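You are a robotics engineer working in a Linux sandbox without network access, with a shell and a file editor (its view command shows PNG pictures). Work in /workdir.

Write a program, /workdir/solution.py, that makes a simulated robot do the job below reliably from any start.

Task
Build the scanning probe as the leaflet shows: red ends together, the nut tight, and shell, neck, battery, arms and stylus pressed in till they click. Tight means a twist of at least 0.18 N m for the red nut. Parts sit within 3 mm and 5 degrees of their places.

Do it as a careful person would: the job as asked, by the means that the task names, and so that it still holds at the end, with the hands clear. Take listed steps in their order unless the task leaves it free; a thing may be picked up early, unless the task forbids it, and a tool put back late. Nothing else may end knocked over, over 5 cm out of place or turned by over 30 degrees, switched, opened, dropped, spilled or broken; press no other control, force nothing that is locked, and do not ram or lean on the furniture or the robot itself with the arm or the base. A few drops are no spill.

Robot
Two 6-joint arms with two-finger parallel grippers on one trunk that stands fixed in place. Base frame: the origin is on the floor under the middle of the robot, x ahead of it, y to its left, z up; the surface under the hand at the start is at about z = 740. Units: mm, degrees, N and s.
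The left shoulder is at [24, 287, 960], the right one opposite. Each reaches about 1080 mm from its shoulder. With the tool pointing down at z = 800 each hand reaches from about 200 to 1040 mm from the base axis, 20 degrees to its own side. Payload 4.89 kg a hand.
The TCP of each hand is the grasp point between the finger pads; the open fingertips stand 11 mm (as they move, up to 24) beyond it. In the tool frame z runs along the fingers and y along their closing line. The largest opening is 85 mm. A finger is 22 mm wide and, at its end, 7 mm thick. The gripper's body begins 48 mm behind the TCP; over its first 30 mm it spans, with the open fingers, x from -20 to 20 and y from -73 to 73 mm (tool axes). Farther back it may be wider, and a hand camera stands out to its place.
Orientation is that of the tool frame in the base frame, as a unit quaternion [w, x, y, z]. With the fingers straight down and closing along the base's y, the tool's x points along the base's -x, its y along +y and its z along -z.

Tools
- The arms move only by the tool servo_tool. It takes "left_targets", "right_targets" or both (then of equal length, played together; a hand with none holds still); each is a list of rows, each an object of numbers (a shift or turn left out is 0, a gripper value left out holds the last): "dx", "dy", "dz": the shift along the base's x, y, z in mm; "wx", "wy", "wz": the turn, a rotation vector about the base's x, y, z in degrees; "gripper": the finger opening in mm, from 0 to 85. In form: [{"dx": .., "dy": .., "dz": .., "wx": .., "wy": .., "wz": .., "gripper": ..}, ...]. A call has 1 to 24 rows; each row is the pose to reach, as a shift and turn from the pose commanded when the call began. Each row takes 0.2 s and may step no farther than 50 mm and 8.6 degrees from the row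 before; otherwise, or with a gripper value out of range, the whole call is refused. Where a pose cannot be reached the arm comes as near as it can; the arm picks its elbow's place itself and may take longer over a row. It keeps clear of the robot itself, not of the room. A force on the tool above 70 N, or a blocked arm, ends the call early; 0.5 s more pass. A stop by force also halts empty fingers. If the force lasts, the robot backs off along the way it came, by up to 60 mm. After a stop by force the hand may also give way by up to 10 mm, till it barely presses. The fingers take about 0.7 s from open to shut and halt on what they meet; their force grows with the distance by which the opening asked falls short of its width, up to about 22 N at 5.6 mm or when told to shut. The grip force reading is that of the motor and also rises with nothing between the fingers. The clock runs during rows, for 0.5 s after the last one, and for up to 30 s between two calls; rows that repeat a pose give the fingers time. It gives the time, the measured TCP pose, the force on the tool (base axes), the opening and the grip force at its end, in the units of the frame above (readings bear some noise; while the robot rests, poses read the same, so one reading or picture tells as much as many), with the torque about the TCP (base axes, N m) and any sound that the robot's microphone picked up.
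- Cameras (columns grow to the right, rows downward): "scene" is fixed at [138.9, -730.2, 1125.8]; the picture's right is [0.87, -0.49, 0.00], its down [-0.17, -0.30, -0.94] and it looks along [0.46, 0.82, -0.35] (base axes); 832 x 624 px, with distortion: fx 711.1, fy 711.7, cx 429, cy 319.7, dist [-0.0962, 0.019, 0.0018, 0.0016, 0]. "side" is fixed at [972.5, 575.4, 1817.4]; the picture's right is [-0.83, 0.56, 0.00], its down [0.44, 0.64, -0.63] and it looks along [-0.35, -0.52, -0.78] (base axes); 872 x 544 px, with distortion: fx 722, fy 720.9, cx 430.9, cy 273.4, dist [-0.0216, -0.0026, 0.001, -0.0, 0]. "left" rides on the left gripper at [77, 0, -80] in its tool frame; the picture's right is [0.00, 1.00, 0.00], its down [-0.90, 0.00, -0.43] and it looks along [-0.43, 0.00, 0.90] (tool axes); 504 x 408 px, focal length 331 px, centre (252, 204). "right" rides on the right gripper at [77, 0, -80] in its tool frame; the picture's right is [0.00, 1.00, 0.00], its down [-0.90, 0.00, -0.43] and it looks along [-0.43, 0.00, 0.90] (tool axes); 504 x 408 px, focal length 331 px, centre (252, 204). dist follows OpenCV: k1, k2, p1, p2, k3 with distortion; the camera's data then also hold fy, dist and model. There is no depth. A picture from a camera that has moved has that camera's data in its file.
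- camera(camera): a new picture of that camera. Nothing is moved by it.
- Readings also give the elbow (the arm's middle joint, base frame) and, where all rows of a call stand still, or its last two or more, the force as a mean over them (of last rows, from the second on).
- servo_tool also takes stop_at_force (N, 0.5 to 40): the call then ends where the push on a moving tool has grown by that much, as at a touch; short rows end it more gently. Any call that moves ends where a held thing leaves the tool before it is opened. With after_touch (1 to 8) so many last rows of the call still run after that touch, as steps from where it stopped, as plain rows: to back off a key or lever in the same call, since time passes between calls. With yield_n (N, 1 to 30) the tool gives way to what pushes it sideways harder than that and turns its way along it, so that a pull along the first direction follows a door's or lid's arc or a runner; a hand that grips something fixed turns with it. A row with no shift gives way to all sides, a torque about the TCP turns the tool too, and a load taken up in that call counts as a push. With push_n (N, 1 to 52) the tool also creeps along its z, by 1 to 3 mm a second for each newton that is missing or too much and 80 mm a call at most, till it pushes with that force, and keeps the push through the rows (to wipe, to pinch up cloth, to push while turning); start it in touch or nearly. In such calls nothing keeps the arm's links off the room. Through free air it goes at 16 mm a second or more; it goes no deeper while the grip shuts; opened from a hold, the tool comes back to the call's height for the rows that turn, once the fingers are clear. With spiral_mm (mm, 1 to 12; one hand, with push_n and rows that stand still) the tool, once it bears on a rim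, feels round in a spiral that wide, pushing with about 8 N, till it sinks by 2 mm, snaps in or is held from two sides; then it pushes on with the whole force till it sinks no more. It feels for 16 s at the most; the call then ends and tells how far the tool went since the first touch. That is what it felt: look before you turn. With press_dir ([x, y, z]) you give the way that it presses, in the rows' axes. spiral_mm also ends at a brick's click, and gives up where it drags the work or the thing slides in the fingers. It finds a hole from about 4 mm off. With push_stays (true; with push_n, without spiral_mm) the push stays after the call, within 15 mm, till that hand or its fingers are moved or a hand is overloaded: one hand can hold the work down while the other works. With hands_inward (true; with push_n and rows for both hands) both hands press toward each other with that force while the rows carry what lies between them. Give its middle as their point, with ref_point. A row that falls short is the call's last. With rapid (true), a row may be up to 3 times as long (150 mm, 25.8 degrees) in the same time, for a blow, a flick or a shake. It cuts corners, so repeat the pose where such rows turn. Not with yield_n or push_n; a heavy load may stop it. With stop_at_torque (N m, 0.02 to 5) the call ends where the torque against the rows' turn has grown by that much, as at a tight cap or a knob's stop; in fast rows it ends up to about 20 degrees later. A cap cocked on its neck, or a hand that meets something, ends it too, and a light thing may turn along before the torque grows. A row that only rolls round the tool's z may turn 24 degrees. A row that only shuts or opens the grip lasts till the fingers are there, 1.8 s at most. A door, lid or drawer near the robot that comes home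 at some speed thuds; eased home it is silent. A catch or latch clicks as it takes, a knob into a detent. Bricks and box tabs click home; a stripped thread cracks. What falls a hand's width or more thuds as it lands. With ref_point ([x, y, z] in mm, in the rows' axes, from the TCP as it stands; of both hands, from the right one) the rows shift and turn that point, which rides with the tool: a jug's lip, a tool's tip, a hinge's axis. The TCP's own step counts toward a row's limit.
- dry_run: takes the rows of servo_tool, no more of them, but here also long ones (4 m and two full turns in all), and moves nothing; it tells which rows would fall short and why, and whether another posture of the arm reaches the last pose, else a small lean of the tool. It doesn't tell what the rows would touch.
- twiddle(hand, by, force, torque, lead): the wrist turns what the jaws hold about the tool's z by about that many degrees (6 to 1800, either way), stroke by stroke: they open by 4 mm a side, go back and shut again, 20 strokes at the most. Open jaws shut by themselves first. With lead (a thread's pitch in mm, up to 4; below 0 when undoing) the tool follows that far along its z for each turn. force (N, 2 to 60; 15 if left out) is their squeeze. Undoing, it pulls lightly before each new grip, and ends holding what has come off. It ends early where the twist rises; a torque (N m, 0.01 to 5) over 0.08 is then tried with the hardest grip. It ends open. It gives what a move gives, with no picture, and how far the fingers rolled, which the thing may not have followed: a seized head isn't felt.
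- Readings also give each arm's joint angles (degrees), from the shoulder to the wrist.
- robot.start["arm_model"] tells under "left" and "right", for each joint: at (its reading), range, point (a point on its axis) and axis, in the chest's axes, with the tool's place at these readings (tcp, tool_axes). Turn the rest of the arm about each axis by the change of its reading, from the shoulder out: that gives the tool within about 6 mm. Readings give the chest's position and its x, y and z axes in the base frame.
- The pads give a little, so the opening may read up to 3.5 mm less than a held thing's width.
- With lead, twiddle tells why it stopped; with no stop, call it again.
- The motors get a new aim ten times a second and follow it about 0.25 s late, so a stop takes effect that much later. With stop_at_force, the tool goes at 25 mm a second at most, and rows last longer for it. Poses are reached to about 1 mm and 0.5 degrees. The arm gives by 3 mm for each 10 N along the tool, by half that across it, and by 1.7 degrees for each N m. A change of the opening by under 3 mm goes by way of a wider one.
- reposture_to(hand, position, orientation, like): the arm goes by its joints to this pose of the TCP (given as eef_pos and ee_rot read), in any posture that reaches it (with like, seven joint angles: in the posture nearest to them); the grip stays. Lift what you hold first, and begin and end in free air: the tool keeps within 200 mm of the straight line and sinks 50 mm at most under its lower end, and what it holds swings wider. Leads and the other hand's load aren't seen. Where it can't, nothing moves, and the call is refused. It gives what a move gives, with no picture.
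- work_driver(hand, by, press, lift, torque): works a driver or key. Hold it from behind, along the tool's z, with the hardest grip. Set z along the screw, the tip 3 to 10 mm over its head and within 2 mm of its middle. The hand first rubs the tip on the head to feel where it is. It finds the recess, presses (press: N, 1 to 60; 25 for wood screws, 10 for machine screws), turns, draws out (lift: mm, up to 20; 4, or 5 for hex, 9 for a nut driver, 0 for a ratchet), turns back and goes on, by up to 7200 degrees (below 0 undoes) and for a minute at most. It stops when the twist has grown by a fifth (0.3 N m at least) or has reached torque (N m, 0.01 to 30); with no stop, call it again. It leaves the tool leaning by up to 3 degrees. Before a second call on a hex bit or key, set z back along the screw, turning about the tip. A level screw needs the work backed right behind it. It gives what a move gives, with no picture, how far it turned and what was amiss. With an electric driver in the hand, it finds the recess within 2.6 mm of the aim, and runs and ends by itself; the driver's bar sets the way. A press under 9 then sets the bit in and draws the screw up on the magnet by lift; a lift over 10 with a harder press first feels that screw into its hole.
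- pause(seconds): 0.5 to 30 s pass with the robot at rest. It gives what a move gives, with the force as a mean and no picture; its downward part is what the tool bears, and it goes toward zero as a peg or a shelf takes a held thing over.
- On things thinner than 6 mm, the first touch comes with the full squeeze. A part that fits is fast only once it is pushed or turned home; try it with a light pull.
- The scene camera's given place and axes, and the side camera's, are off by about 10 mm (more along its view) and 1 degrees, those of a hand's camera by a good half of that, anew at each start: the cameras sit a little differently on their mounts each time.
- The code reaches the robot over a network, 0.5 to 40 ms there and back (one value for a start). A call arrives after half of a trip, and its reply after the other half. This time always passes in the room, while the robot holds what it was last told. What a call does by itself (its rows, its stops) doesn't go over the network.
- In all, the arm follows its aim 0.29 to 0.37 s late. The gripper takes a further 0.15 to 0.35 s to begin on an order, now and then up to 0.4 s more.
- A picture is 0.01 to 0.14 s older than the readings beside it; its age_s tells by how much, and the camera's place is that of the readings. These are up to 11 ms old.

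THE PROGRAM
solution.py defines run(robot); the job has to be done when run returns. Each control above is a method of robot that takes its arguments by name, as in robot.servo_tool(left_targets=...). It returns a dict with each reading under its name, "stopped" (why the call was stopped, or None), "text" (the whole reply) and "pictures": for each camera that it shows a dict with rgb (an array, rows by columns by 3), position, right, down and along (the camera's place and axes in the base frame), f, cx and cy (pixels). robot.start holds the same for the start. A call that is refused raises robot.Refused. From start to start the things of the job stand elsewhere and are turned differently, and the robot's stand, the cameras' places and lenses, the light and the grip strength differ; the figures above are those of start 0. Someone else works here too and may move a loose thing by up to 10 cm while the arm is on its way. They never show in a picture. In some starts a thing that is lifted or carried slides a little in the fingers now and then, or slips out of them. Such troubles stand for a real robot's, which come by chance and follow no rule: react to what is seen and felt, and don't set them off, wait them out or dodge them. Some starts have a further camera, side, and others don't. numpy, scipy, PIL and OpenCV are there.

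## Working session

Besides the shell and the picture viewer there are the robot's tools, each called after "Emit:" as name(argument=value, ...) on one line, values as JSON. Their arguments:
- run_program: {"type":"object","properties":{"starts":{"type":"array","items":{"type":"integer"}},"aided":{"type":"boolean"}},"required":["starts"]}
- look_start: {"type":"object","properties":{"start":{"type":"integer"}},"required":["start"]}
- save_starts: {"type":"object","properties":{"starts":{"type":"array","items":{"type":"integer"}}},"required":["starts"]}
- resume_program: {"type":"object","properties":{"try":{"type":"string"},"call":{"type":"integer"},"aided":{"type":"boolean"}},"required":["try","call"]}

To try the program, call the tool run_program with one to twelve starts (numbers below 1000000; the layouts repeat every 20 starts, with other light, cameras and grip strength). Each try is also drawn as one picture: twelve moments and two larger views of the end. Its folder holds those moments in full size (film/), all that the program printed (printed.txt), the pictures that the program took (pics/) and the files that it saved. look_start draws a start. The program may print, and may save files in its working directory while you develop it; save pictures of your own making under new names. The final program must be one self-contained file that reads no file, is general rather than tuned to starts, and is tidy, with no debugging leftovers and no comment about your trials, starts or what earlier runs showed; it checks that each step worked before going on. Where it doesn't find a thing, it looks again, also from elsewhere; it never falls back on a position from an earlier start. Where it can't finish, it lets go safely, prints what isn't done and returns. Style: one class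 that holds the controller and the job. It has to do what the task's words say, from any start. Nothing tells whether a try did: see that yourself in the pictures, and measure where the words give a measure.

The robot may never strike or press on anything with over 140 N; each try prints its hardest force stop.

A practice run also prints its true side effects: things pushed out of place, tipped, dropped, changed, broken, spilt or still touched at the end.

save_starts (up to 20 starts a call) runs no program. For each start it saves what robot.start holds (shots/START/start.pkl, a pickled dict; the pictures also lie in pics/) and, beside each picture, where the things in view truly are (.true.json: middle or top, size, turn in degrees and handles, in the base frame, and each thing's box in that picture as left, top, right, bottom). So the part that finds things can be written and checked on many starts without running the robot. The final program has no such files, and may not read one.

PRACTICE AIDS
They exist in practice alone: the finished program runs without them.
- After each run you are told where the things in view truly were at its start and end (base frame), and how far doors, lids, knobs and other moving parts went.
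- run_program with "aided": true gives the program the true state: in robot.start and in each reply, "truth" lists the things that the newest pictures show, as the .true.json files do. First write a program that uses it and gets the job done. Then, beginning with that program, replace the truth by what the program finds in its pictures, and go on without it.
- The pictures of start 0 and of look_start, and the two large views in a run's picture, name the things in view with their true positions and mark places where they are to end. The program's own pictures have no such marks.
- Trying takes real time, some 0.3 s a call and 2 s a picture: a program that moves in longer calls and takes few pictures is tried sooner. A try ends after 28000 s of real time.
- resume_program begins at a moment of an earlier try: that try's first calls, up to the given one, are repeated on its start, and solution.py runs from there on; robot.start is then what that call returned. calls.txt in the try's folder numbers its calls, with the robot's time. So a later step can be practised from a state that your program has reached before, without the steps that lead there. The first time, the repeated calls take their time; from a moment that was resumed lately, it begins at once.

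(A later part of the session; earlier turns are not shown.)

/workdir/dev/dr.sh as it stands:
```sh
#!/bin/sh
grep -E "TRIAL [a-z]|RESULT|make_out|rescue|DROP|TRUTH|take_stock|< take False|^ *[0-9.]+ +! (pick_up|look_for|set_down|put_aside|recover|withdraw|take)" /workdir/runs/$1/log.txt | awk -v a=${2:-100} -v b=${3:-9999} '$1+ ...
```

View /workdir/runs/027_start9037/film.png

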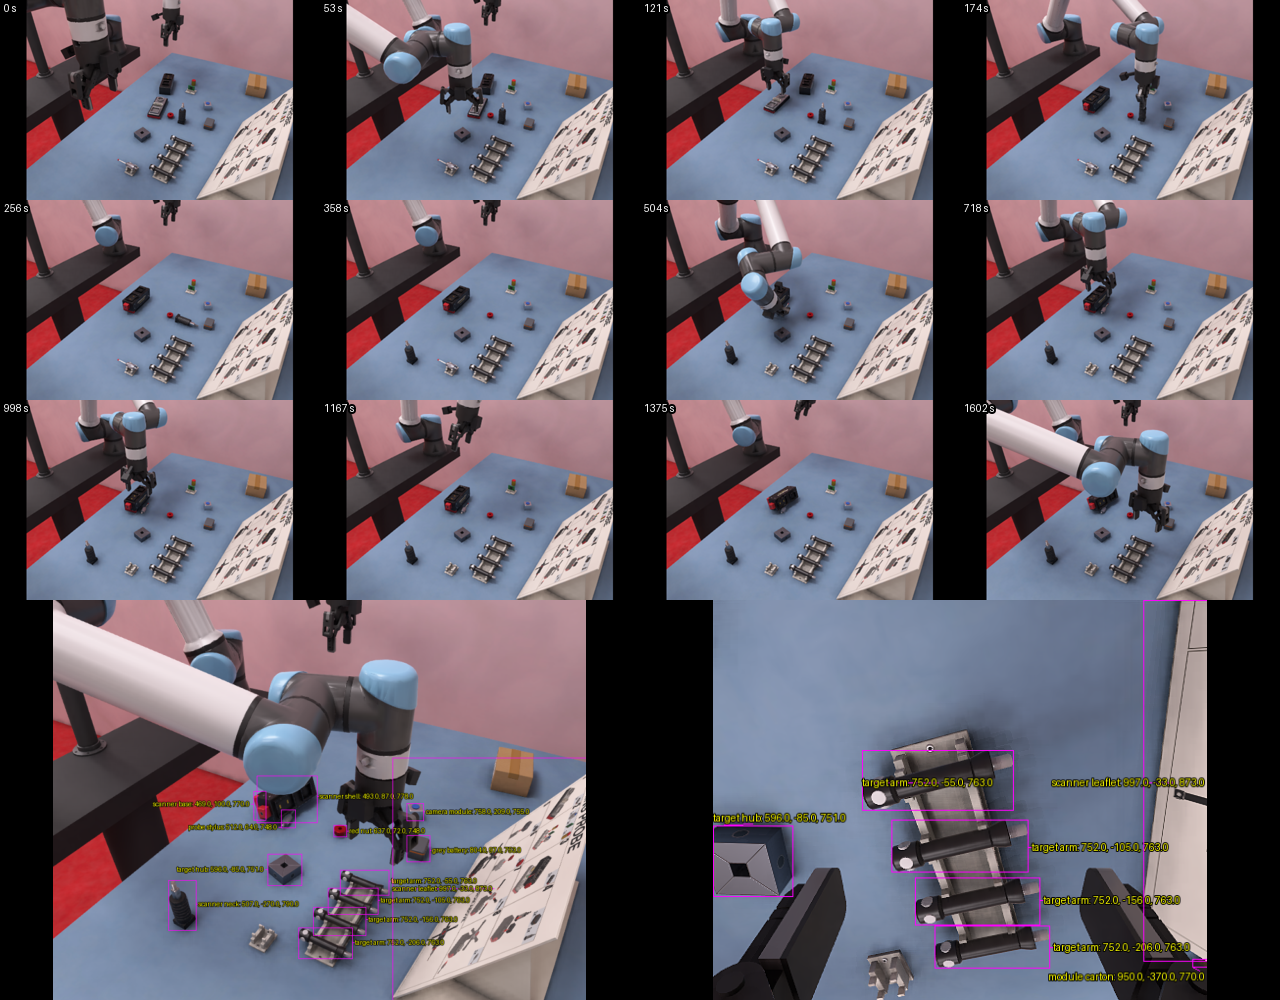

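```bash
cd /workdir/dev; grep -n "TRUTH scanner base" ../runs/027_start9037/log.txt | cut -c1-100; awk '$1+0>=1276 && $1+0<=1345' ../runs/027_start9037/log.txt | sed 's/  */ /g' | cut -c1-210 | head -40; ./dr.sh 027_start9024 380 900 | head -30
```

```text
95: 120.9    TRUTH scanner base [460.  81. 755.] -90.0 tilt 0
703: 865.3     TRUTH scanner base [461.  85. 755.] -87.0 tilt 0
1021:1305.0     TRUTH scanner base [469. 100. 770.] -101.0 tilt 73
1276.1 . l [551.2 91.5 871.3] [ -0.2 -0.2 -144.3] n19 g85 err [-0.8 0.7 1.3] 0.4 F [ 0. 0.5 -0.4] T [-0.01, 0.01, -0.01] w 85.3 
1276.1 LOOK 156 left
1276.1 make_out stylus [515.3 64.7] 0.40 [519. 25.4 748.4] y-81.2 up [0. 0. 1.]
1276.1 rescue stylus left -167.8 [519. 25.4 748.4] y-81.2 up [0. 0. 1.] -> [-0. 0. 1.] at [520.1 18.5 751.7] [ 35. -81.2] w 6 13
1276.1 > approach stylus 0.1
1288.5 . l [522.3 6.7 842.5] [ 0.2 35.2 -81.3] n16 g85 err [ 0.5 -0.4 1.2] 0.3 F [-0.5 0.2 -0.1] T [-0.02, 0.05, -0.04] w 85.3 
1290.0 . l [522.3 8.5 810.6] [ 0.2 35.2 -81.3] n4 g85 err [ 0.5 1.4 -0.9] 0.3 F [-0.2 -0.4 -0.5] T [-0.01, 0.0, 0.02] w 85.3 
1290.0 LOOK 157 left
1290.0 refind 157 stylus 0.72 [518.9 25.5 748.4] y-81.5 d [-0.2 -0.1 -0. ] [-0. -0. -0.3]
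1290.0 < approach True
1290.0 > take stylus 7
1292.0 . l [522.2 6. 812.8] [ -0. 34.9 -81.2] n1 g13 err [ 0.3 -1.5 1.5] 0.2 F [-0.1 -3.7 3.3] T [-0.04, 0.03, 0.08] w 13.3 
1293.5 . l [521.4 7.8 783.2] [ 0. 35. -81.3] n4 gNone err [-0.2 0.5 -0.7] 0.1 F [ 0.8 -1. -1.1] T [0.02, -0.04, -0.03] w 13.6 
1295.4 . l [522. 6.4 768.8] [ 0. 35. -81.3] n6 gNone err [ 0.4 -0.9 0.7] 0.1 F [ 0.2 0. -0.1] T [-0.01, 0.0, 0.0] w 12.9 force=8.0
1296.7 . l [522. 6.4 768.8] [ 0. 35. -81.3] n1 g0 err [ 0.4 -0.9 0.7] 0.1 F [-0.1 -0. -0. ] T [0.02, -0.03, -0.02] w 0.0 
1297.9 . l [522. 6.4 768.8] [ 0. 35. -81.3] n1 g13 err [ 0.4 -0.9 0.7] 0.1 F [-0. 0.1 0.1] T [-0.03, 0.02, -0.02] w 12.9 
1299.4 . l [523.9 5.1 799.1] [ 0. 35. -81.3] n4 gNone err [ 1.9 -1.3 0.2] 0.0 F [-0.2 0.2 -0.9] T [0.01, -0.02, 0.02] w 12.9 
1299.4 < take False
1299.4 > look_for stylus
1299.4 > look_round left
1300.9 . l [521.9 6.3 837. ] [ 0. 35. -81.3] n4 gNone err [-0.6 0.2 -0.9] 0.0 F [0. 0.6 0. ] T [0.02, 0.01, 0.01] w 12.9 
1305.0 . l [ 515.1 65.1 1050.6] [ 0.1 14. 0. ] n17 g85 err [-0.1 0.8 0.6] 0.1 F [-0.1 0.3 0. ] T [-0.01, -0.01, -0.03] w 85.1 
1305.0 TRUTH scanner base [469. 100. 770.] -101.0 tilt 73
1305.0 TRUTH scanner shell [493. 87. 778.] -101.0 tilt 73
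1305.0 LOOK 158 left
1305.0 search stylus 0.16 [531.2 63.1 748.4] y50.2 up [ 0. -0. 1.]
1305.0 > look_about left
1310.4 . l [506.7 -12. 869.9] [-0.1 -0.2 92.4] n17 g85 err [-1.5 -0.3 -0.1] 0.3 F [-0.2 0.5 -0.5] T [0.01, 0.01, 0.0] w 85.1 
1310.4 LOOK 159 left
1314.9 . l [466.7 54. 869.5] [ 0. -0.1 -27.8] n19 g85 err [ 0.1 -0.2 -0.5] 0.1 F [-0.8 -0.1 -0.3] T [0.0, 0.03, 0.01] w 85.1 
1314.9 LOOK 160 left
1319.4 . l [543.9 58.2 870.8] [ 0.1 -0. -147.8] n19 g85 err [-0.6 1. 0.8] 0.1 F [ 0.4 -0.4 0. ] T [-0.01, 0.01, 0.01] w 85.1 
1319.4 LOOK 161 left
1319.4 make_out stylus [506.5 33.2] 0.18 [507.8 90.7 797.4] y67.2 up [ 0. -0. 1.]
1319.4 > look_about left
1331.0 . l [532.1 38.5 869.6] [ 0.3 0.1 -26.2] n19 g85 err [ 0.2 0. -0.5] 0.3 F [ 0.3 0.5 -0.1] T [0.02, 0.01, -0.01] w 85.1 
1335.5 . l [519.7 19.4 868.9] [-0.1 -0.2 95.2] n19 g85 err [ 0.2 -0.1 -1.1] 0.3 F [0.2 0.7 1.4] T [-0.02, 0.01, 0.0] w 85.1 
1335.5 LOOK 162 left
1340.0 . l [474. 83.1 870.4] [ -0.1 -0. -24.5] n19 g85 err [-0.3 0.1 0.4] 0.2 F [-0.3 0.1 0. ] T [-0.03, 0.01, 0.02] w 85.1 
1340.0 LOOK 163 left
 384.1 > take_stock
 391.1 TRUTH arm [616 -46 781.] -101.0 tilt 32
 429.3 make_out arm [606.5 -23.] 0.09 [624.4 -53 770.1] y-74.4 up [-0 0 1.]
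 453.9 make_out arm [650.9 -204.8] 0.09 [646.5 -300.1 777.1] y-89.9 up [0 -0 1.]
 477.9 make_out arm [569.6 -110.3] 0.04 [633.9 -78.3 793.] y-18.0 up [-0.4 -0 0.9]
 518.9 make_out arm [749.2 36.7] 0.03 [816.8 23.8 755.8] y-8.8 up [0.1 0 1.]
 586.8 make_out arm [602 -69.2] 0.08 [606.1 -77.6 756.1] y-90.0 up [0 0 1.]
 633.2 make_out arm [570 -18.] 0.08 [640.5 -51 753.6] y-56.0 up [0.2 -0 1.]
 660.9 make_out arm [680.4 -18.] 0.06 [605.6 -50.5 778.2] y-157.1 up [0.2 0 1.]
 687.9 make_out arm [453.2 -116.5] 0.02 [457.2 -102.2 739.1] y-58.5 up [-0.2 0 1.]
 712.8 make_out arm [414.4 -28.] 0.02 [456.5 -110.2 756.1] y-63.8 up [-0 -0 1.]
 735.1 make_out arm [540.3 151.8] 0.01 [608.7 139 750.3] y-10.9 up [-0.3 0 1.]
 760.3 make_out arm [651.5 -254.8] 0.11 [642.5 -320.5 775.4] y-91.0 up [-0 0 1.]
 786.5 make_out arm [425.1 112.7] 0.01 [431.9 124.8 750.5] y-168.8 up [-0 0 1.]
 810.6 make_out arm [539.9 -281.7] 0.03 [631.9 -296 758.7] y-9.5 up [-0.1 0 1.]
 835.1 make_out arm [651.7 -305.9] 0.15 [634.5 -355.4 763.1] y-93.5 up [-0 -0 1.]
 859.8 make_out arm [415 -240.] 0.01 [417.1 -305.5 754.7] y-90.6 up [0 0 1.]
 882.5 make_out arm [651.8 -355.9] 0.10 [642.9 -359.8 770.1] y-91.0 up [-0 -0 1.]
```

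```bash
cd /workdir; ls dev/src; wc -l dev/src/*.py; cat dev/src/a_head.py
```

```text
a_head.py
b_see.py
c_class.py
d_move.py
e_job.py
f_run.py
  332 dev/src/a_head.py
  429 dev/src/b_see.py
   37 dev/src/c_class.py
  152 dev/src/d_move.py
  682 dev/src/e_job.py
    2 dev/src/f_run.py
 1634 total
"""Builds the scanning probe of the leaflet, working from the two hand cameras and from touch.

Poses are 4 x 4 matrices in the base frame (mm, degrees). A part is modelled as a few convex
solids. It is found by matching the colours of that model and measured by matching its edges.
"""
import re
from functools import lru_cache
from itertools import product

import cv2
import numpy as np
from numpy.linalg import inv, norm
from scipy.spatial import cKDTree
from scipy.spatial.transform import Rotation

TABLE = 740.0
SIDE = {"left": 1, "right": -1}
OTHER = {"left": "right", "right": "left"}
UP = np.array([0.0, 0.0, 1.0])
LYING, ON_SIDE, UPSIDE_DOWN = (0, 90, 0), (90, 0, 0), (180, 0, 0)
ROUGHLY = 50  # how far a hand may fall short of a pose that needn't be exact
STIFFNESS = 2.5  # N for each mm that the hand is held back from its aim
BARE, TAKEN, PLAIN, DARK, RED, BLUE, GREEN, YELLOW, ORANGE, ANY = range(1, 11)
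SURE, LIKELY = 0.42, 0.25  # a search ends at the first score and fails under the second
STATIONS = (480, 330), (700, 330), (700, 110), (480, 110)  # whence each hand looks over its side of the table
FURTHER_STATIONS = (380, 20), (380, 460), (600, 220), (780, 220)
SHOULDERS = {hand: np.array([60, 420 * side, 960]) for hand, side in SIDE.items()}
PARKED = {hand: np.array([420, 480 * side, 1020]) for hand, side in SIDE.items()}
WRIST = (0, 0, -242)  # in the tool frame
CHART_CORNER, CHART_CELL, CHART_SHAPE = np.array([150.0, -700.0]), 2.5, (560, 400)

# How far a fit may shift and turn a pose, along and about x, y and z.
ON_TABLE = (5, 5, 0.05, 0.02, 0.02, 5)
UNTURNED = (5, 5, 0.05, 0.02, 0.02, 0.02)
UNTOUCHED = (1, 1, 0.05, 0.02, 0.02, 0.15)
PERCHED = (5, 5, 3, 6, 6, 5)
AFLOAT = (5, 5, 10, 1, 1, 5)
IN_FINGERS = (0.8, 0.5, 0.6, 0.2, 1.0, 0.5)
IN_SOCKET = (0.6, 0.6, 0.6, 1, 1, 1.5)
ON_PEG = (0.6, 0.6, 0.2, 0.02, 0.02, 1.5)
ON_MOUNT = (5, 5, 8, 1, 1, 1)


class Record:
    """A bundle of named values."""

    def __init__(self, **values):
        vars(self).update(values)


def pose(at=(0, 0, 0), spin=(0, 0, 0)):
    matrix = np.eye(4)
    matrix[:3, :3] = Rotation.from_rotvec(np.array(spin, float), degrees=True).as_matrix()
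    matrix[:3, 3] = at
    return matrix


def turned(yaw, at=(0, 0, 0)):
    return pose(at, (0, 0, yaw))


def pointing(at, yaw, lean=0):
    """A tool pose with the fingers down; a lean below 0 tips the hand toward its camera's side."""
    return turned(yaw, at) @ pose(spin=(0, 180 + lean, 0))


def posed(stance):
    """The tool pose for a place, a lean about two level axes and a yaw."""
    return turned(stance[5], stance[:3]) @ pose(spin=(*stance[3:5], 0)) @ pose(spin=(0, 180, 0))


def shifted(matrix, by):
    return pose(by) @ matrix


def at_level(matrix, level):
    return shifted(matrix, UP * (level - matrix[2, 3]))


def moved(matrix, points):
    return np.asarray(points) @ matrix[:3, :3].T + matrix[:3, 3]


def about(point, spin):
    """The motion that turns things round this point."""
    return pose(point, spin) @ pose(-np.asarray(point))


def levelled(matrix):
    """The pose, turned by the least that brings one of its axes upright."""
    axis = matrix[:3, np.abs(matrix[2, :3]).argmax()]
    hinge = np.cross(axis, UP) * np.sign(axis[2])
    return about(matrix[:3, 3], unit(hinge) * np.degrees(np.arcsin(norm(hinge)))) @ matrix


def unrolled(matrix):
    """The pose, rolled about its x axis till its y axis is level."""
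    return matrix @ pose(spin=(-np.degrees(np.arctan2(matrix[2, 1], matrix[2, 2])), 0, 0))


def spin_of(matrix):
    return Rotation.from_matrix(matrix[:3, :3]).as_rotvec(degrees=True)


def yaw_of(matrix):
    return np.degrees(np.arctan2(matrix[1, 0], matrix[0, 0]))


def apart(first, second):
    """The distance and the angle between two poses."""
    return norm(first[:3, 3] - second[:3, 3]), norm(spin_of(inv(first) @ second))


def wrapped(angle):
    return (angle + 180) % 360 - 180


def unit(vectors):
    return vectors / np.maximum(norm(vectors, axis=-1, keepdims=True), 1e-12)


def ramp(values, zero, one):
    return np.clip((values - zero) / (one - zero), 0, 1)


def grid(xs, ys):
    return np.stack(np.meshgrid(xs, ys, indexing="ij"), -1).reshape(-1, 2)


def square(span, step):
    """Offsets on a square grid."""
    steps = np.arange(-span, span + 0.1, step)
    return grid(steps, steps)


def score(match):
    return match.score


def thinned(items, most):
    return items[np.linspace(0, len(items) - 1, min(len(items), most)).astype(int)]


def passing(solid, start, ways):
    """Which of the rays from start come near the solid."""
    return (ways @ (solid.middle - start)) ** 2 > norm(solid.middle - start) ** 2 - solid.radius ** 2


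def finger_reach(width):
    """How far the fingertips stand beyond the TCP at this opening."""
    return 24 - 57 * (1 - np.sqrt(1 - (width / 114 - 0.1) ** 2))


def lowest_tip(tool, width):
    """The level of the fingers' lowest corner when they hold something this wide."""
    return tool[2, 3] + finger_reach(width) * tool[2, 2] - 12 * abs(tool[2, 0])


def rectangle(length, width, corner=0.0):
    x, y, cut = length / 2, width / 2, max(corner, 0.01)
    half = np.array([(x, y - cut), (x - cut, y), (cut - x, y), (-x, y - cut)])
    return np.r_[half, -half]


def circle(radius):
    angles = np.radians(np.arange(0, 360, 15))
    return np.c_[np.cos(angles), np.sin(angles)] * radius * 1.005


def loft(sections, at=(0, 0, 0), spin=(0, 0, 0), top=PLAIN, side=ANY, shade=DARK, creases=()):
    """A convex solid through (outline, height) sections; the edges of crease sections always show."""
    frame = pose(at, spin)
    rings = moved(frame, [np.c_[outline, np.full(len(outline), z)] for outline, z in sections])
    following = np.roll(rings, -1, 1)
    walls = unit(np.cross(following[1:] - rings[:-1], rings[1:] - following[:-1]))
    lid = np.broadcast_to(frame[:3, 2], rings[:1].shape)
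    faces = np.r_[-lid, walls, lid]
    edges = np.stack([np.r_[rings, rings[:-1]], np.r_[following, rings[1:]],
                      np.r_[faces[:-1], walls], np.r_[faces[1:], np.roll(walls, 1, 1)]], 2)
    creased = np.zeros(edges.shape[:2], bool)
    creased[list(creases)] = True
    corners = rings.reshape(-1, 3)
    normals = np.r_[walls.reshape(-1, 3), -lid[0, :1], lid[0, :1]]
    return Record(corners=corners, edges=edges.reshape(-1, 4, 3), creased=creased.ravel(), normals=normals,
                  levels=(corners @ normals.T).max(0), middle=corners.mean(0),
                  radius=norm(corners - corners.mean(0), axis=1).max(), top=top, side=side, shade=shade)


def bevelled(outline, low, high, bevel, foot, **looks):
    sections = [(outline(0), low + foot), (outline(0), high - bevel)]
    return loft([(outline(foot), low)] * (foot > 0) + sections + [(outline(bevel), high)] * (bevel > 0), **looks)


def box(length, width, low, high, bevel=0.0, foot=0.0, corner=0.0, **looks):
    return bevelled(lambda inset: rectangle(length - 2 * inset, width - 2 * inset, corner - inset),
                    low, high, bevel, foot, **looks)


def rod(radius, low, high, bevel=0.0, foot=0.0, **looks):
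    return bevelled(lambda inset: circle(radius - inset), low, high, bevel, foot, **looks)


def decal(outline, height, **looks):
    return loft([(outline, height), (outline, height + 0.02)], **looks)


def cradle(rails, radius, width, height):
    """A pale stand for a lying rod: a plate with two rails across, each with a post on either side of the rod."""
    solids = [box(np.ptp(rails) + 10, width, -height, 4.3 - height, at=(np.mean(rails), 0, 0), shade=PLAIN)]
    for x in rails:
        solids += [box(5.5, width, 4.3 - height, -radius, at=(x, 0, 0), shade=PLAIN)]
        solids += [box(5, 4, -radius, 0, at=(x, side * (radius + 3), 0), shade=PLAIN) for side in (1, -1)]
    return solids


def fingers(opening):
    """The fingers and their links at this opening, in the tool frame."""
    half, tip = opening / 2, finger_reach(opening)
    return [box(thick, out - half, -80, tip - back, at=(0, side * (out + half) / 2, 0)) for side in (1, -1)
            for thick, out, back in ((24, half + 9, 0), (29, half + 17, 18), (32, half + 40, 36), (40, 85, 52))]


@lru_cache(None)
def underside(opening):
    """Points all over what a hand, with its camera, turns toward the table, and up the walls of its bulk."""
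    bulk, points = [box(90, 90, -200, -78), box(80, 56, -110, -58, at=(65, 0, 0))], []
    for solid in fingers(opening) + bulk:
        low, high = solid.corners.min(0), solid.corners.max(0)
        spots = grid(*(np.linspace(low[axis], high[axis], int(high[axis] - low[axis]) // 7 + 2) for axis in (0, 1)))
        rim = spots[((spots == low[:2]) | (spots == high[:2])).any(1)]
        points.append(np.c_[spots, np.full(len(spots), high[2])])
        points += [np.c_[rim, np.full(len(rim), z)] for z in np.arange(low[2], high[2] - 9, 20) if solid in bulk]
    return np.concatenate(points)


def grasp_at(tool, width, gap=14):
    """A tool pose in a part's frame, the part's width there, and the opening with which the fingers go round it."""
    return Record(pose=tool, width=width, opening=round(width + gap))


def from_above(tips, width, yaws=(0,)):
    """Grasps with the fingertips this high over the part's underside."""
    return [grasp_at(pointing((0, 0, tips + finger_reach(width)), yaw), width) for yaw in yaws]


def from_behind(x, depth, width, lean):
    """A leaning grasp on a lying rod, with the fingers' lower corner at x and this far under the axis."""
    return [grasp_at(pointing((x, 0, -depth), 0, lean) @ pose((-11, 0, -finger_reach(width))), width)]


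def kind(solids, grasps, seats, depth, sides=1, clear=None, clicks=False, cue=None, rests=((0, 0, 0),),
         stand=(), way_in=-UP, peek=0, falls=()):
    """A kind of part: it looks alike from so many sides, meets its socket's rim depth short of its seat,
    is free of everything at clear, waits at rests (on a stand, if any) and can topple by the turns in falls."""
    return Record(solids=solids, grasps=grasps, seats=seats, depth=depth, sides=sides, clear=clear or depth,
                  clicks=clicks, cue=cue, rests=[pose(rest) for rest in rests], stand=list(stand),
                  way_in=np.array(way_in, float), is_rod=bool(way_in[0]), peek=peek, falls=list(falls))


# Offsets at which a socket is tried, the nearest first.
FEELERS = [(radius * np.cos(angle), radius * np.sin(angle)) for radius, count in ((0, 2), (0.9, 6), (0, 1), (1.8, 9))
           for angle in np.linspace(0, 2 * np.pi, count, endpoint=False)]
PITCH, THREAD = 1.25, 6.5  # the nut's pitch, and how far over its seat it meets the thread
NECK_X, HUB_Z = -32.3, 123.6
HALF_HUB, ARM_Z = 22.9, HUB_Z + 11
SHELL_FROM_ABOVE, SHELL_FROM_THE_FRONT = pointing((50, 0, 64), 180), pointing((62, 0, 54), 180, -40)
KINDS = {
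    "camera": kind(
        [box(30, 30, 0, 28.8, 1.4, 1.4, 1.4), rod(9, 28.8, 30.4, top=BLUE, side=BLUE),
         decal(circle(10), -0.02, top=ANY)],
        from_above(12, 30), [pose((42.1, 0, 21.2))], 7, sides=4, cue=BLUE, falls=[ON_SIDE, UPSIDE_DOWN]),
    "board": kind(
        [box(4.1, 33.8, 0, 32, 0.6, 0.6, 0.6, top=GREEN, side=GREEN), box(4.5, 14, 13.8, 26, top=PLAIN),
         box(4.3, 30.5, 1, 7, top=YELLOW)],
        from_above(13, 4, [90]), [pose((0, 0, 21.2))], 9, sides=2, cue=GREEN, rests=[(0, 0, 4)],
        stand=[box(39.7, 47.9, -4, 0.9), box(11.2, 41.4, 0.9, 9.7, side=PLAIN)], falls=[LYING]),
    "shell": kind(
        [box(139.6, 55.4, 0, 43.9, 2.1), decal(rectangle(132, 48), -0.02, top=ANY),
         box(34.5, 34.5, 43.9, 51.5, at=(-32.5, 0, 0), creases=[1]),
         decal(rectangle(29.6, 29.6), 51.3, at=(-32.5, 0, 0)),
         box(55, 40.7, 43.9, 49.8, at=(35, 0, 0), top=ANY, creases=[1]),
         decal(rectangle(51, 35.7), 49.6, at=(35, 0, 0)),
         box(17.4, 24.1, 12.2, 36.3, 0.9, 0.9, 0.9, at=(76.5, 0, 0), top=RED, side=RED),
         decal(circle(4.4), 85.2, at=(0, 0, 24.3), spin=LYING, top=ANY)],
        from_above(15, 56, [0, 180]), [pose((0, 0, 16))], 5.3, clear=38, clicks=True, peek=70,
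        falls=[ON_SIDE, (-90, 0, 0), (0, -90, 0), UPSIDE_DOWN]),
    "stylus": kind(
        [rod(3, -9.6, 0, 0.8, spin=LYING),
         loft([(circle(2), -43.4), (circle(8.1), -37.5), (circle(8.4), -10.4), (circle(7.8), -9.6)], spin=LYING),
         rod(1.7, -76, -43.4, spin=LYING, top=ANY),
         loft([(circle(2.9 * np.cos(angle)), 2.9 * np.sin(angle) - 75.8) for angle in np.linspace(-1.2, 1.2, 5)],
              spin=LYING, top=RED, side=RED)],
        from_behind(-27.9, 3.5, 16, -39.5), [turned(180, (75.6, 0, 40.3))], 9.6, clicks=True, rests=[(30, 0, 24.2)],
        stand=cradle((-14, -34), 8.3, 37, 24.2), way_in=(1, 0, 0)),
    "arm": kind(
        [rod(3.9, -11.4, 0, 0.6, spin=LYING),
         loft([(circle(7.2), -22.9), (circle(9.1), -12.2), (circle(8.6), -11.4)], spin=LYING, top=DARK, side=DARK),
         rod(6.4, -71.7, -23.3, spin=LYING, top=DARK, side=DARK),
         rod(8.7, -91, -71.7, 1.2, 0.3, spin=LYING, top=TAKEN)]
        + [rod(4.9, 8, 9, at=(-82, 0, 0), spin=(roll, 0, 0), top=ANY) for roll in (0, 90, 180, 270)],
        from_behind(-52.7, 13, 14, -30),
        [turned(yaw, (NECK_X, 0, ARM_Z)) @ pose((11.4 - HALF_HUB, 0, 0)) for yaw in (270, 0, 90, 180)],
        11.4, clicks=True, rests=[(46, 50.3 * place, 23.4) for place in (1.5, 0.5, -0.5, -1.5)],
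        stand=cradle((-27.5, -66), 6.4, 50, 23.4), way_in=(1, 0, 0)),
    "nut": kind(
        [rod(13.5, 5.5, 16.8, 1, 1, top=RED, side=RED), decal(circle(4.2), 16.8, top=DARK),
         rod(8.4, 0, 5.5, 0, 0.9, top=ANY)],
        from_above(4, 27), [pose((NECK_X, 0, HUB_Z + 22))], 14.4, sides=12, cue=RED,
        falls=[ON_SIDE, (48, 0, 0), UPSIDE_DOWN]),
    "laser": kind(
        [rod(10.8, 0, 27.8, 0, 1.7, top=YELLOW, side=ANY), rod(10.7, 27.8, 30.3, top=RED, side=RED)],
        from_above(12, 22), [pose((-43, 0, 21.2))], 7, sides=12, cue=RED, falls=[ON_SIDE, UPSIDE_DOWN]),
    "base": kind(
        [box(140.2, 56.2, 0, 16.4, 0.8, 4.2, 3.4, top=ANY), box(131.1, 47.1, 16.4, 21.4, 1.5),
         rod(14.6, 21.4, 28.1, 0.6, at=(-43, 0, 0)), decal(circle(11.5), 27.9, at=(-43, 0, 0)),
         box(10.8, 41, 21.4, 30.3, creases=[1]), decal(rectangle(6.6, 36.3), 30.3),
         box(37, 37, 21.4, 28, at=(42.1, 0, 0)), decal(rectangle(32.6, 32.6), 27.8, at=(42.1, 0, 0))],
        from_above(3, 56, [0, 180]), [pose()], 0),
    "hub": kind(
        [box(45.6, 45.6, 0, 22.2, creases=[1]), decal(rectangle(11.7, 11.7), 22.2, top=DARK)]
        + [decal(circle(4.3), HALF_HUB, at=(0, 0, 10.9), spin=spin_of(turned(yaw) @ pose(spin=LYING)))
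           for yaw in (0, 90, 180, 270)],
        from_above(5, 46), [pose((NECK_X, 0, HUB_Z))], 20, sides=4, clear=38, falls=[ON_SIDE]),
    "battery": kind(
        [box(48.1, 34.2, 0, 26.8, 2.6, 1.3, 3.2),
         box(48.7, 34.9, 18, 21.6, corner=3.1, top=ANY, side=ORANGE, creases=[1])],
        from_above(10, 34), [pose((35, 0, 59.5))], 6, sides=2, clicks=True, falls=[ON_SIDE, LYING, UPSIDE_DOWN]),
    "neck": kind(
        [box(28.1, 28.1, 0, 10.8, 1.9, 1.9, 1.9, top=DARK, side=DARK), rod(14.3, 10.8, 64.7, 2.5, top=TAKEN, side=DARK),
         box(10.9, 10.9, 64.7, 84, 1, 0, 1, top=TAKEN), rod(3.8, 84, 100.5, 0.7)],
        from_above(66.5, 11), [pose((NECK_X, 0, 59.5))], 7.5, sides=4, clicks=True, cue=DARK, falls=[ON_SIDE]),
}
```

```bash
cd /workdir; cat dev/src/c_class.py; cat dev/src/d_move.py
```

```text
class ProbeBuilder:
    """The controller and the job."""

    def __init__(self, robot):
        self.robot, self.state = robot, robot.start
        self.mount = {hand: inv(self.tool(hand)) @ self.camera_pose(robot.start["pictures"][hand]) for hand in SIDE}
        self.mount_error = {hand: pose() for hand in SIDE}
        self.tint, self.sounds = {}, []
        self.loose, self.built, self.stands = [], [], []
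        self.held, self.steadying = dict.fromkeys(SIDE), set()
        self.aim = {hand: self.tool(hand) for hand in SIDE}
        self.fixtures, self.open_table = np.zeros(CHART_SHAPE, np.float32), np.ones(CHART_SHAPE)

    # ---- Readings ----

    def order(self, control, **arguments):
        """Calls one of the robot's controls; tells why it stopped early, if it did."""
        self.state = self.listen(getattr(self.robot, control)(**arguments))
        return self.state["stopped"]

    def listen(self, reply):
        self.sounds += re.findall(r"\w+", " ".join(re.findall(r"heard: (.*)", reply["text"])))
        return reply

    def tool(self, hand):
        w, x, y, z = self.state[hand + "_ee_rot"]
        return pose(self.state[hand + "_eef_pos"], Rotation.from_quat((x, y, z, w)).as_rotvec(degrees=True))

    def opening(self, hand):
        return self.state[hand + "_width"]

    def catches(self):
        """How many catches have been heard to take, less those heard to let go."""
        return self.sounds.count("snap") - self.sounds.count("pop")

    def force(self, hand):
        return np.array(self.state.get(hand + "_mean force") or self.state[hand + "_ft_force"], float)
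    # ---- Room to move ----

    def chart_table(self, views):
        """Charts the bare table, and guesses a height for all else that isn't a known part."""
        spots = CHART_CORNER + CHART_CELL * np.indices(CHART_SHAPE)[::-1].reshape(2, -1).T
        points = np.c_[spots, np.full(len(spots), TABLE)]
        bare = np.max([self.sample(self.colours(view), self.project(view, points), BARE) for view in views], 0) > 0.5
        self.fixtures = np.zeros_like(self.fixtures)
        known = self.relief(self.things(), 25) > 0
        other = cv2.morphologyEx(np.uint8(~bare.reshape(CHART_SHAPE) & ~known), cv2.MORPH_OPEN, np.ones((7, 7)))
        self.open_table = CHART_CELL * cv2.distanceTransform(1 - other, cv2.DIST_L2, 5)
        standing = np.uint8((other > 0) & (np.cumsum(1 - other, 1) > 20))
        inside = CHART_CELL * cv2.distanceTransform(standing, cv2.DIST_L2, 5)
        self.fixtures = np.minimum(30 * standing + 1.7 * inside, 280).astype(np.float32)

    def relief(self, bodies, margin):
        """A chart of the heights over the table of the fixtures and these bodies, each spread by margin."""
        heights = np.zeros(CHART_SHAPE, np.float32)
        solids = [moved(body.pose, solid.corners) for body in bodies for solid in body.solids + body.stand]
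        for corners in sorted(solids, key=lambda corners: corners[:, 2].max()):
            self.paint(heights, (corners[:, :2] - CHART_CORNER) / CHART_CELL, corners[:, 2].max() - TABLE)
        disc = cv2.getStructuringElement(cv2.MORPH_ELLIPSE, (2 * int(margin / CHART_CELL) + 1,) * 2)
        return cv2.dilate(np.maximum(heights, self.fixtures), disc)

    def charted(self, chart, points):
        return self.sample(chart, (points[..., :2] - CHART_CORNER) / CHART_CELL)

    def things(self, *but):
        """All known bodies that rest somewhere."""
        return [body for body in self.loose + self.built + self.stands
                if not any(body is other for other in but + tuple(self.held.values()))]

    @staticmethod
    def arm_span(hand, tool):
        """The yaw that leaves the wrist in the middle of its range, and how much reach the arm has to spare."""
        wrist = moved(tool, WRIST)
        x, y, z = wrist - SHOULDERS[hand]
        out = max(np.hypot(x, y), 135)
        middle = np.degrees(np.arctan2(y, x) + SIDE[hand] * np.arcsin(134 / out))
        link = 100 * unit(np.array([-tool[2, 2], turned(middle)[:, 0] @ tool[:, 2]]))
        ahead, up = (np.sqrt(out ** 2 - 134 ** 2), z) - link
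        stretch, height = np.hypot(ahead, up), wrist[2] - link[1] - TABLE
        from_trunk = norm(wrist[:2]) - 250 - 200 * norm(tool[:2, 2])
        from_other = norm(wrist[:2] - (PARKED[OTHER[hand]][:2], (130, -300 * SIDE[hand])), axis=1).min() - 200
        return middle, min(816 - stretch, stretch - 150, out - 260, height - 80, wrist[0] - 190, from_trunk, from_other)

    def stance(self, hand, tool):
        """A pose as place, lean and yaw, with the yaw counted the way round that the wrist allows."""
        upright, middle = tool @ pose(spin=(0, 180, 0)), self.arm_span(hand, tool)[0]
        _, _, z, w = Rotation.from_matrix(upright[:3, :3]).as_quat()
        yaw = middle + wrapped(2 * np.degrees(np.arctan2(z, w)) - middle)
        return np.r_[tool[:3, 3], spin_of(turned(-yaw) @ upright)[:2], yaw]

    def reliefs(self, *but):
        """Charts of all that is in the way of a hand, with ever wider margins."""
        others = [other for other in self.things(*but) if not any(other.solids is body.stand for body in but)]
        return [self.relief(others, margin) for margin in (0, 5, 10, 15, 20)]

    def ease(self, hand, tool, points, reliefs):
        """Rates a pose by the least that it has to spare: in room round the hand, in reach and at the wrist."""
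        middle, reach = self.arm_span(hand, tool)
        outward = unit(np.cross(tool[:3, 2], turned(middle)[:3, 1]))
        twist = max(abs(self.stance(hand, tool)[5] - middle), np.degrees(np.arccos(-0.9999 * tool[:3, 0] @ outward)))
        points = moved(tool, points)
        gaps = np.array([(points[:, 2] - TABLE - self.charted(relief, points)).min() for relief in reliefs])
        room, across = 5 * (gaps > 0).sum() + min(gaps[0], 0), max(-SIDE[hand] * tool[1, 3], 0)
        return min(room, (165 - twist) / 2, reach / 2) - twist / 60 - across / 50

    # ---- Moving ----

    def follow(self, hand, poses, gripper=None, **options):
        """Plays one row for each pose; tells why the robot stopped early, if it did."""
        origin, rows = self.aim[hand], []
        for target in poses:
            values = np.r_[target[:3, 3] - origin[:3, 3], spin_of(target @ inv(origin))].tolist()
            rows.append(dict(zip(("dx", "dy", "dz", "wx", "wy", "wz"), values)))
            if gripper is not None:
                rows[-1]["gripper"] = float(np.clip(gripper, 0, 85))
        stopped = self.order("servo_tool", **{hand + "_targets": rows}, **options)
        tool, body = self.tool(hand), self.held[hand]
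        if stopped or "out of reach" in self.state["text"] or apart(tool, poses[-1])[0] > 12:
            self.aim = {side: self.tool(side) for side in SIDE}
        else:
            self.aim[hand] = poses[-1]
        if body:
            body.pose = tool @ body.grip
            if self.opening(hand) < body.width - 2.5 or "left the tool" in (stopped or ""):
                raise RuntimeError(f"the {body.name} has slipped")
        return stopped

    def route(self, hand, goal, shares):
        start, end = self.stance(hand, self.aim[hand]), self.stance(hand, goal)
        return [posed(start + share * (end - start)) for share in shares]

    def glide(self, hand, goal, gripper=None, leeway=8):
        """Moves straight to the goal through free air, easing in and out."""
        way = self.stance(hand, goal) - self.stance(hand, self.aim[hand])
        steps = max(norm(way[:3]) / 42, (norm(way[3:5]) + abs(way[5])) / 7.8, 0.1)
        legs = int(np.ceil(steps / 20.5))
        rows = np.arange(int(np.ceil(steps / legs)) + 2)
        speeds = np.minimum(np.minimum(rows + 1, rows[::-1] + 1), 3)
        for stop in self.route(hand, goal, np.arange(1, legs + 1) / legs):
            if self.follow(hand, self.route(hand, stop, np.r_[np.cumsum(speeds) / speeds.sum(), 1]), gripper):
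                raise RuntimeError(f"the {hand} hand was stopped: {self.state['stopped']}")
            distance, angle = apart(self.tool(hand), stop)
            if distance > leeway or angle > 8:
                self.aim[hand] = self.tool(hand)
                raise RuntimeError(f"the {hand} hand can't reach {stop[:3, 3].round()}")
            self.aim[hand] = self.route(hand, self.tool(hand), [0.25])[0]

    def creep(self, hand, goal, guard, step=3.0, gripper=None):
        """Moves slowly to the goal; tells whether a push of guard N stopped it."""
        rows = int(np.clip(np.ceil(apart(self.aim[hand], goal)[0] / step), 1, 21))
        return self.follow(hand, self.route(hand, goal, np.r_[np.arange(1, rows + 1) / rows, 1, 1]), gripper,
                           stop_at_force=guard)

    def grip(self, hand, opening):
        self.follow(hand, [self.aim[hand]], opening)

    def travel(self, hand, goal, gripper=None, leeway=8):
        self.cruise(hand, goal, gripper)
        self.glide(hand, goal, None if self.held[hand] else gripper, leeway)

    def cruise(self, hand, goal, gripper=None):
        """Gets round the shoulder and over all that is in the way to the goal; a load is kept as low as it can be."""
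        load, tools = self.held[hand], self.route(hand, goal, np.linspace(0, 1, 31))
        outs = [norm((moved(tool, WRIST) - SHOULDERS[hand])[:2]) for tool in tools]
        if min(outs) + 2 < min(outs[0], outs[-1], 280):
            self.travel(hand, shifted(tools[np.argmin(outs)], (100, 0, 0)), gripper, ROUGHLY)
            tools = self.route(hand, goal, np.linspace(0, 1, 31))
        gripper = None if load else gripper
        points = underside(round(max(self.opening(hand), gripper or 0)))
        if load:
            points = np.r_[points, self.outline([self.body(load.name, load.grip)])]
        relief = self.relief(self.things(), 20)
        carried = np.array([moved(tool, points) - UP * tool[2, 3] for tool in tools])
        levels = np.maximum.accumulate((TABLE + 20 + self.charted(relief, carried) - carried[..., 2]).max(1))
        gains = [norm(tool[:2, 3] - tools[0][:2, 3]) * (max(levels[-1], goal[2, 3]) - level)
                 for tool, level in zip(tools, levels)]
        legs = [(goal, levels[-1])]
        if load and max(gains) > 4000:
            legs.insert(0, (at_level(tools[np.argmax(gains)], TABLE), levels[np.argmax(gains)]))
        for end, level in legs:
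            if level > self.aim[hand][2, 3] + 4:
                self.glide(hand, at_level(self.aim[hand], level), leeway=ROUGHLY)
            if level > end[2, 3] + 4:
                self.glide(hand, at_level(end, level), gripper, ROUGHLY)

    def park(self, hand):
        goal = pointing(PARKED[hand], 0)
        if hand not in self.steadying and apart(self.tool(hand), goal)[0] > 20:
            self.travel(hand, goal, 85, ROUGHLY)
```

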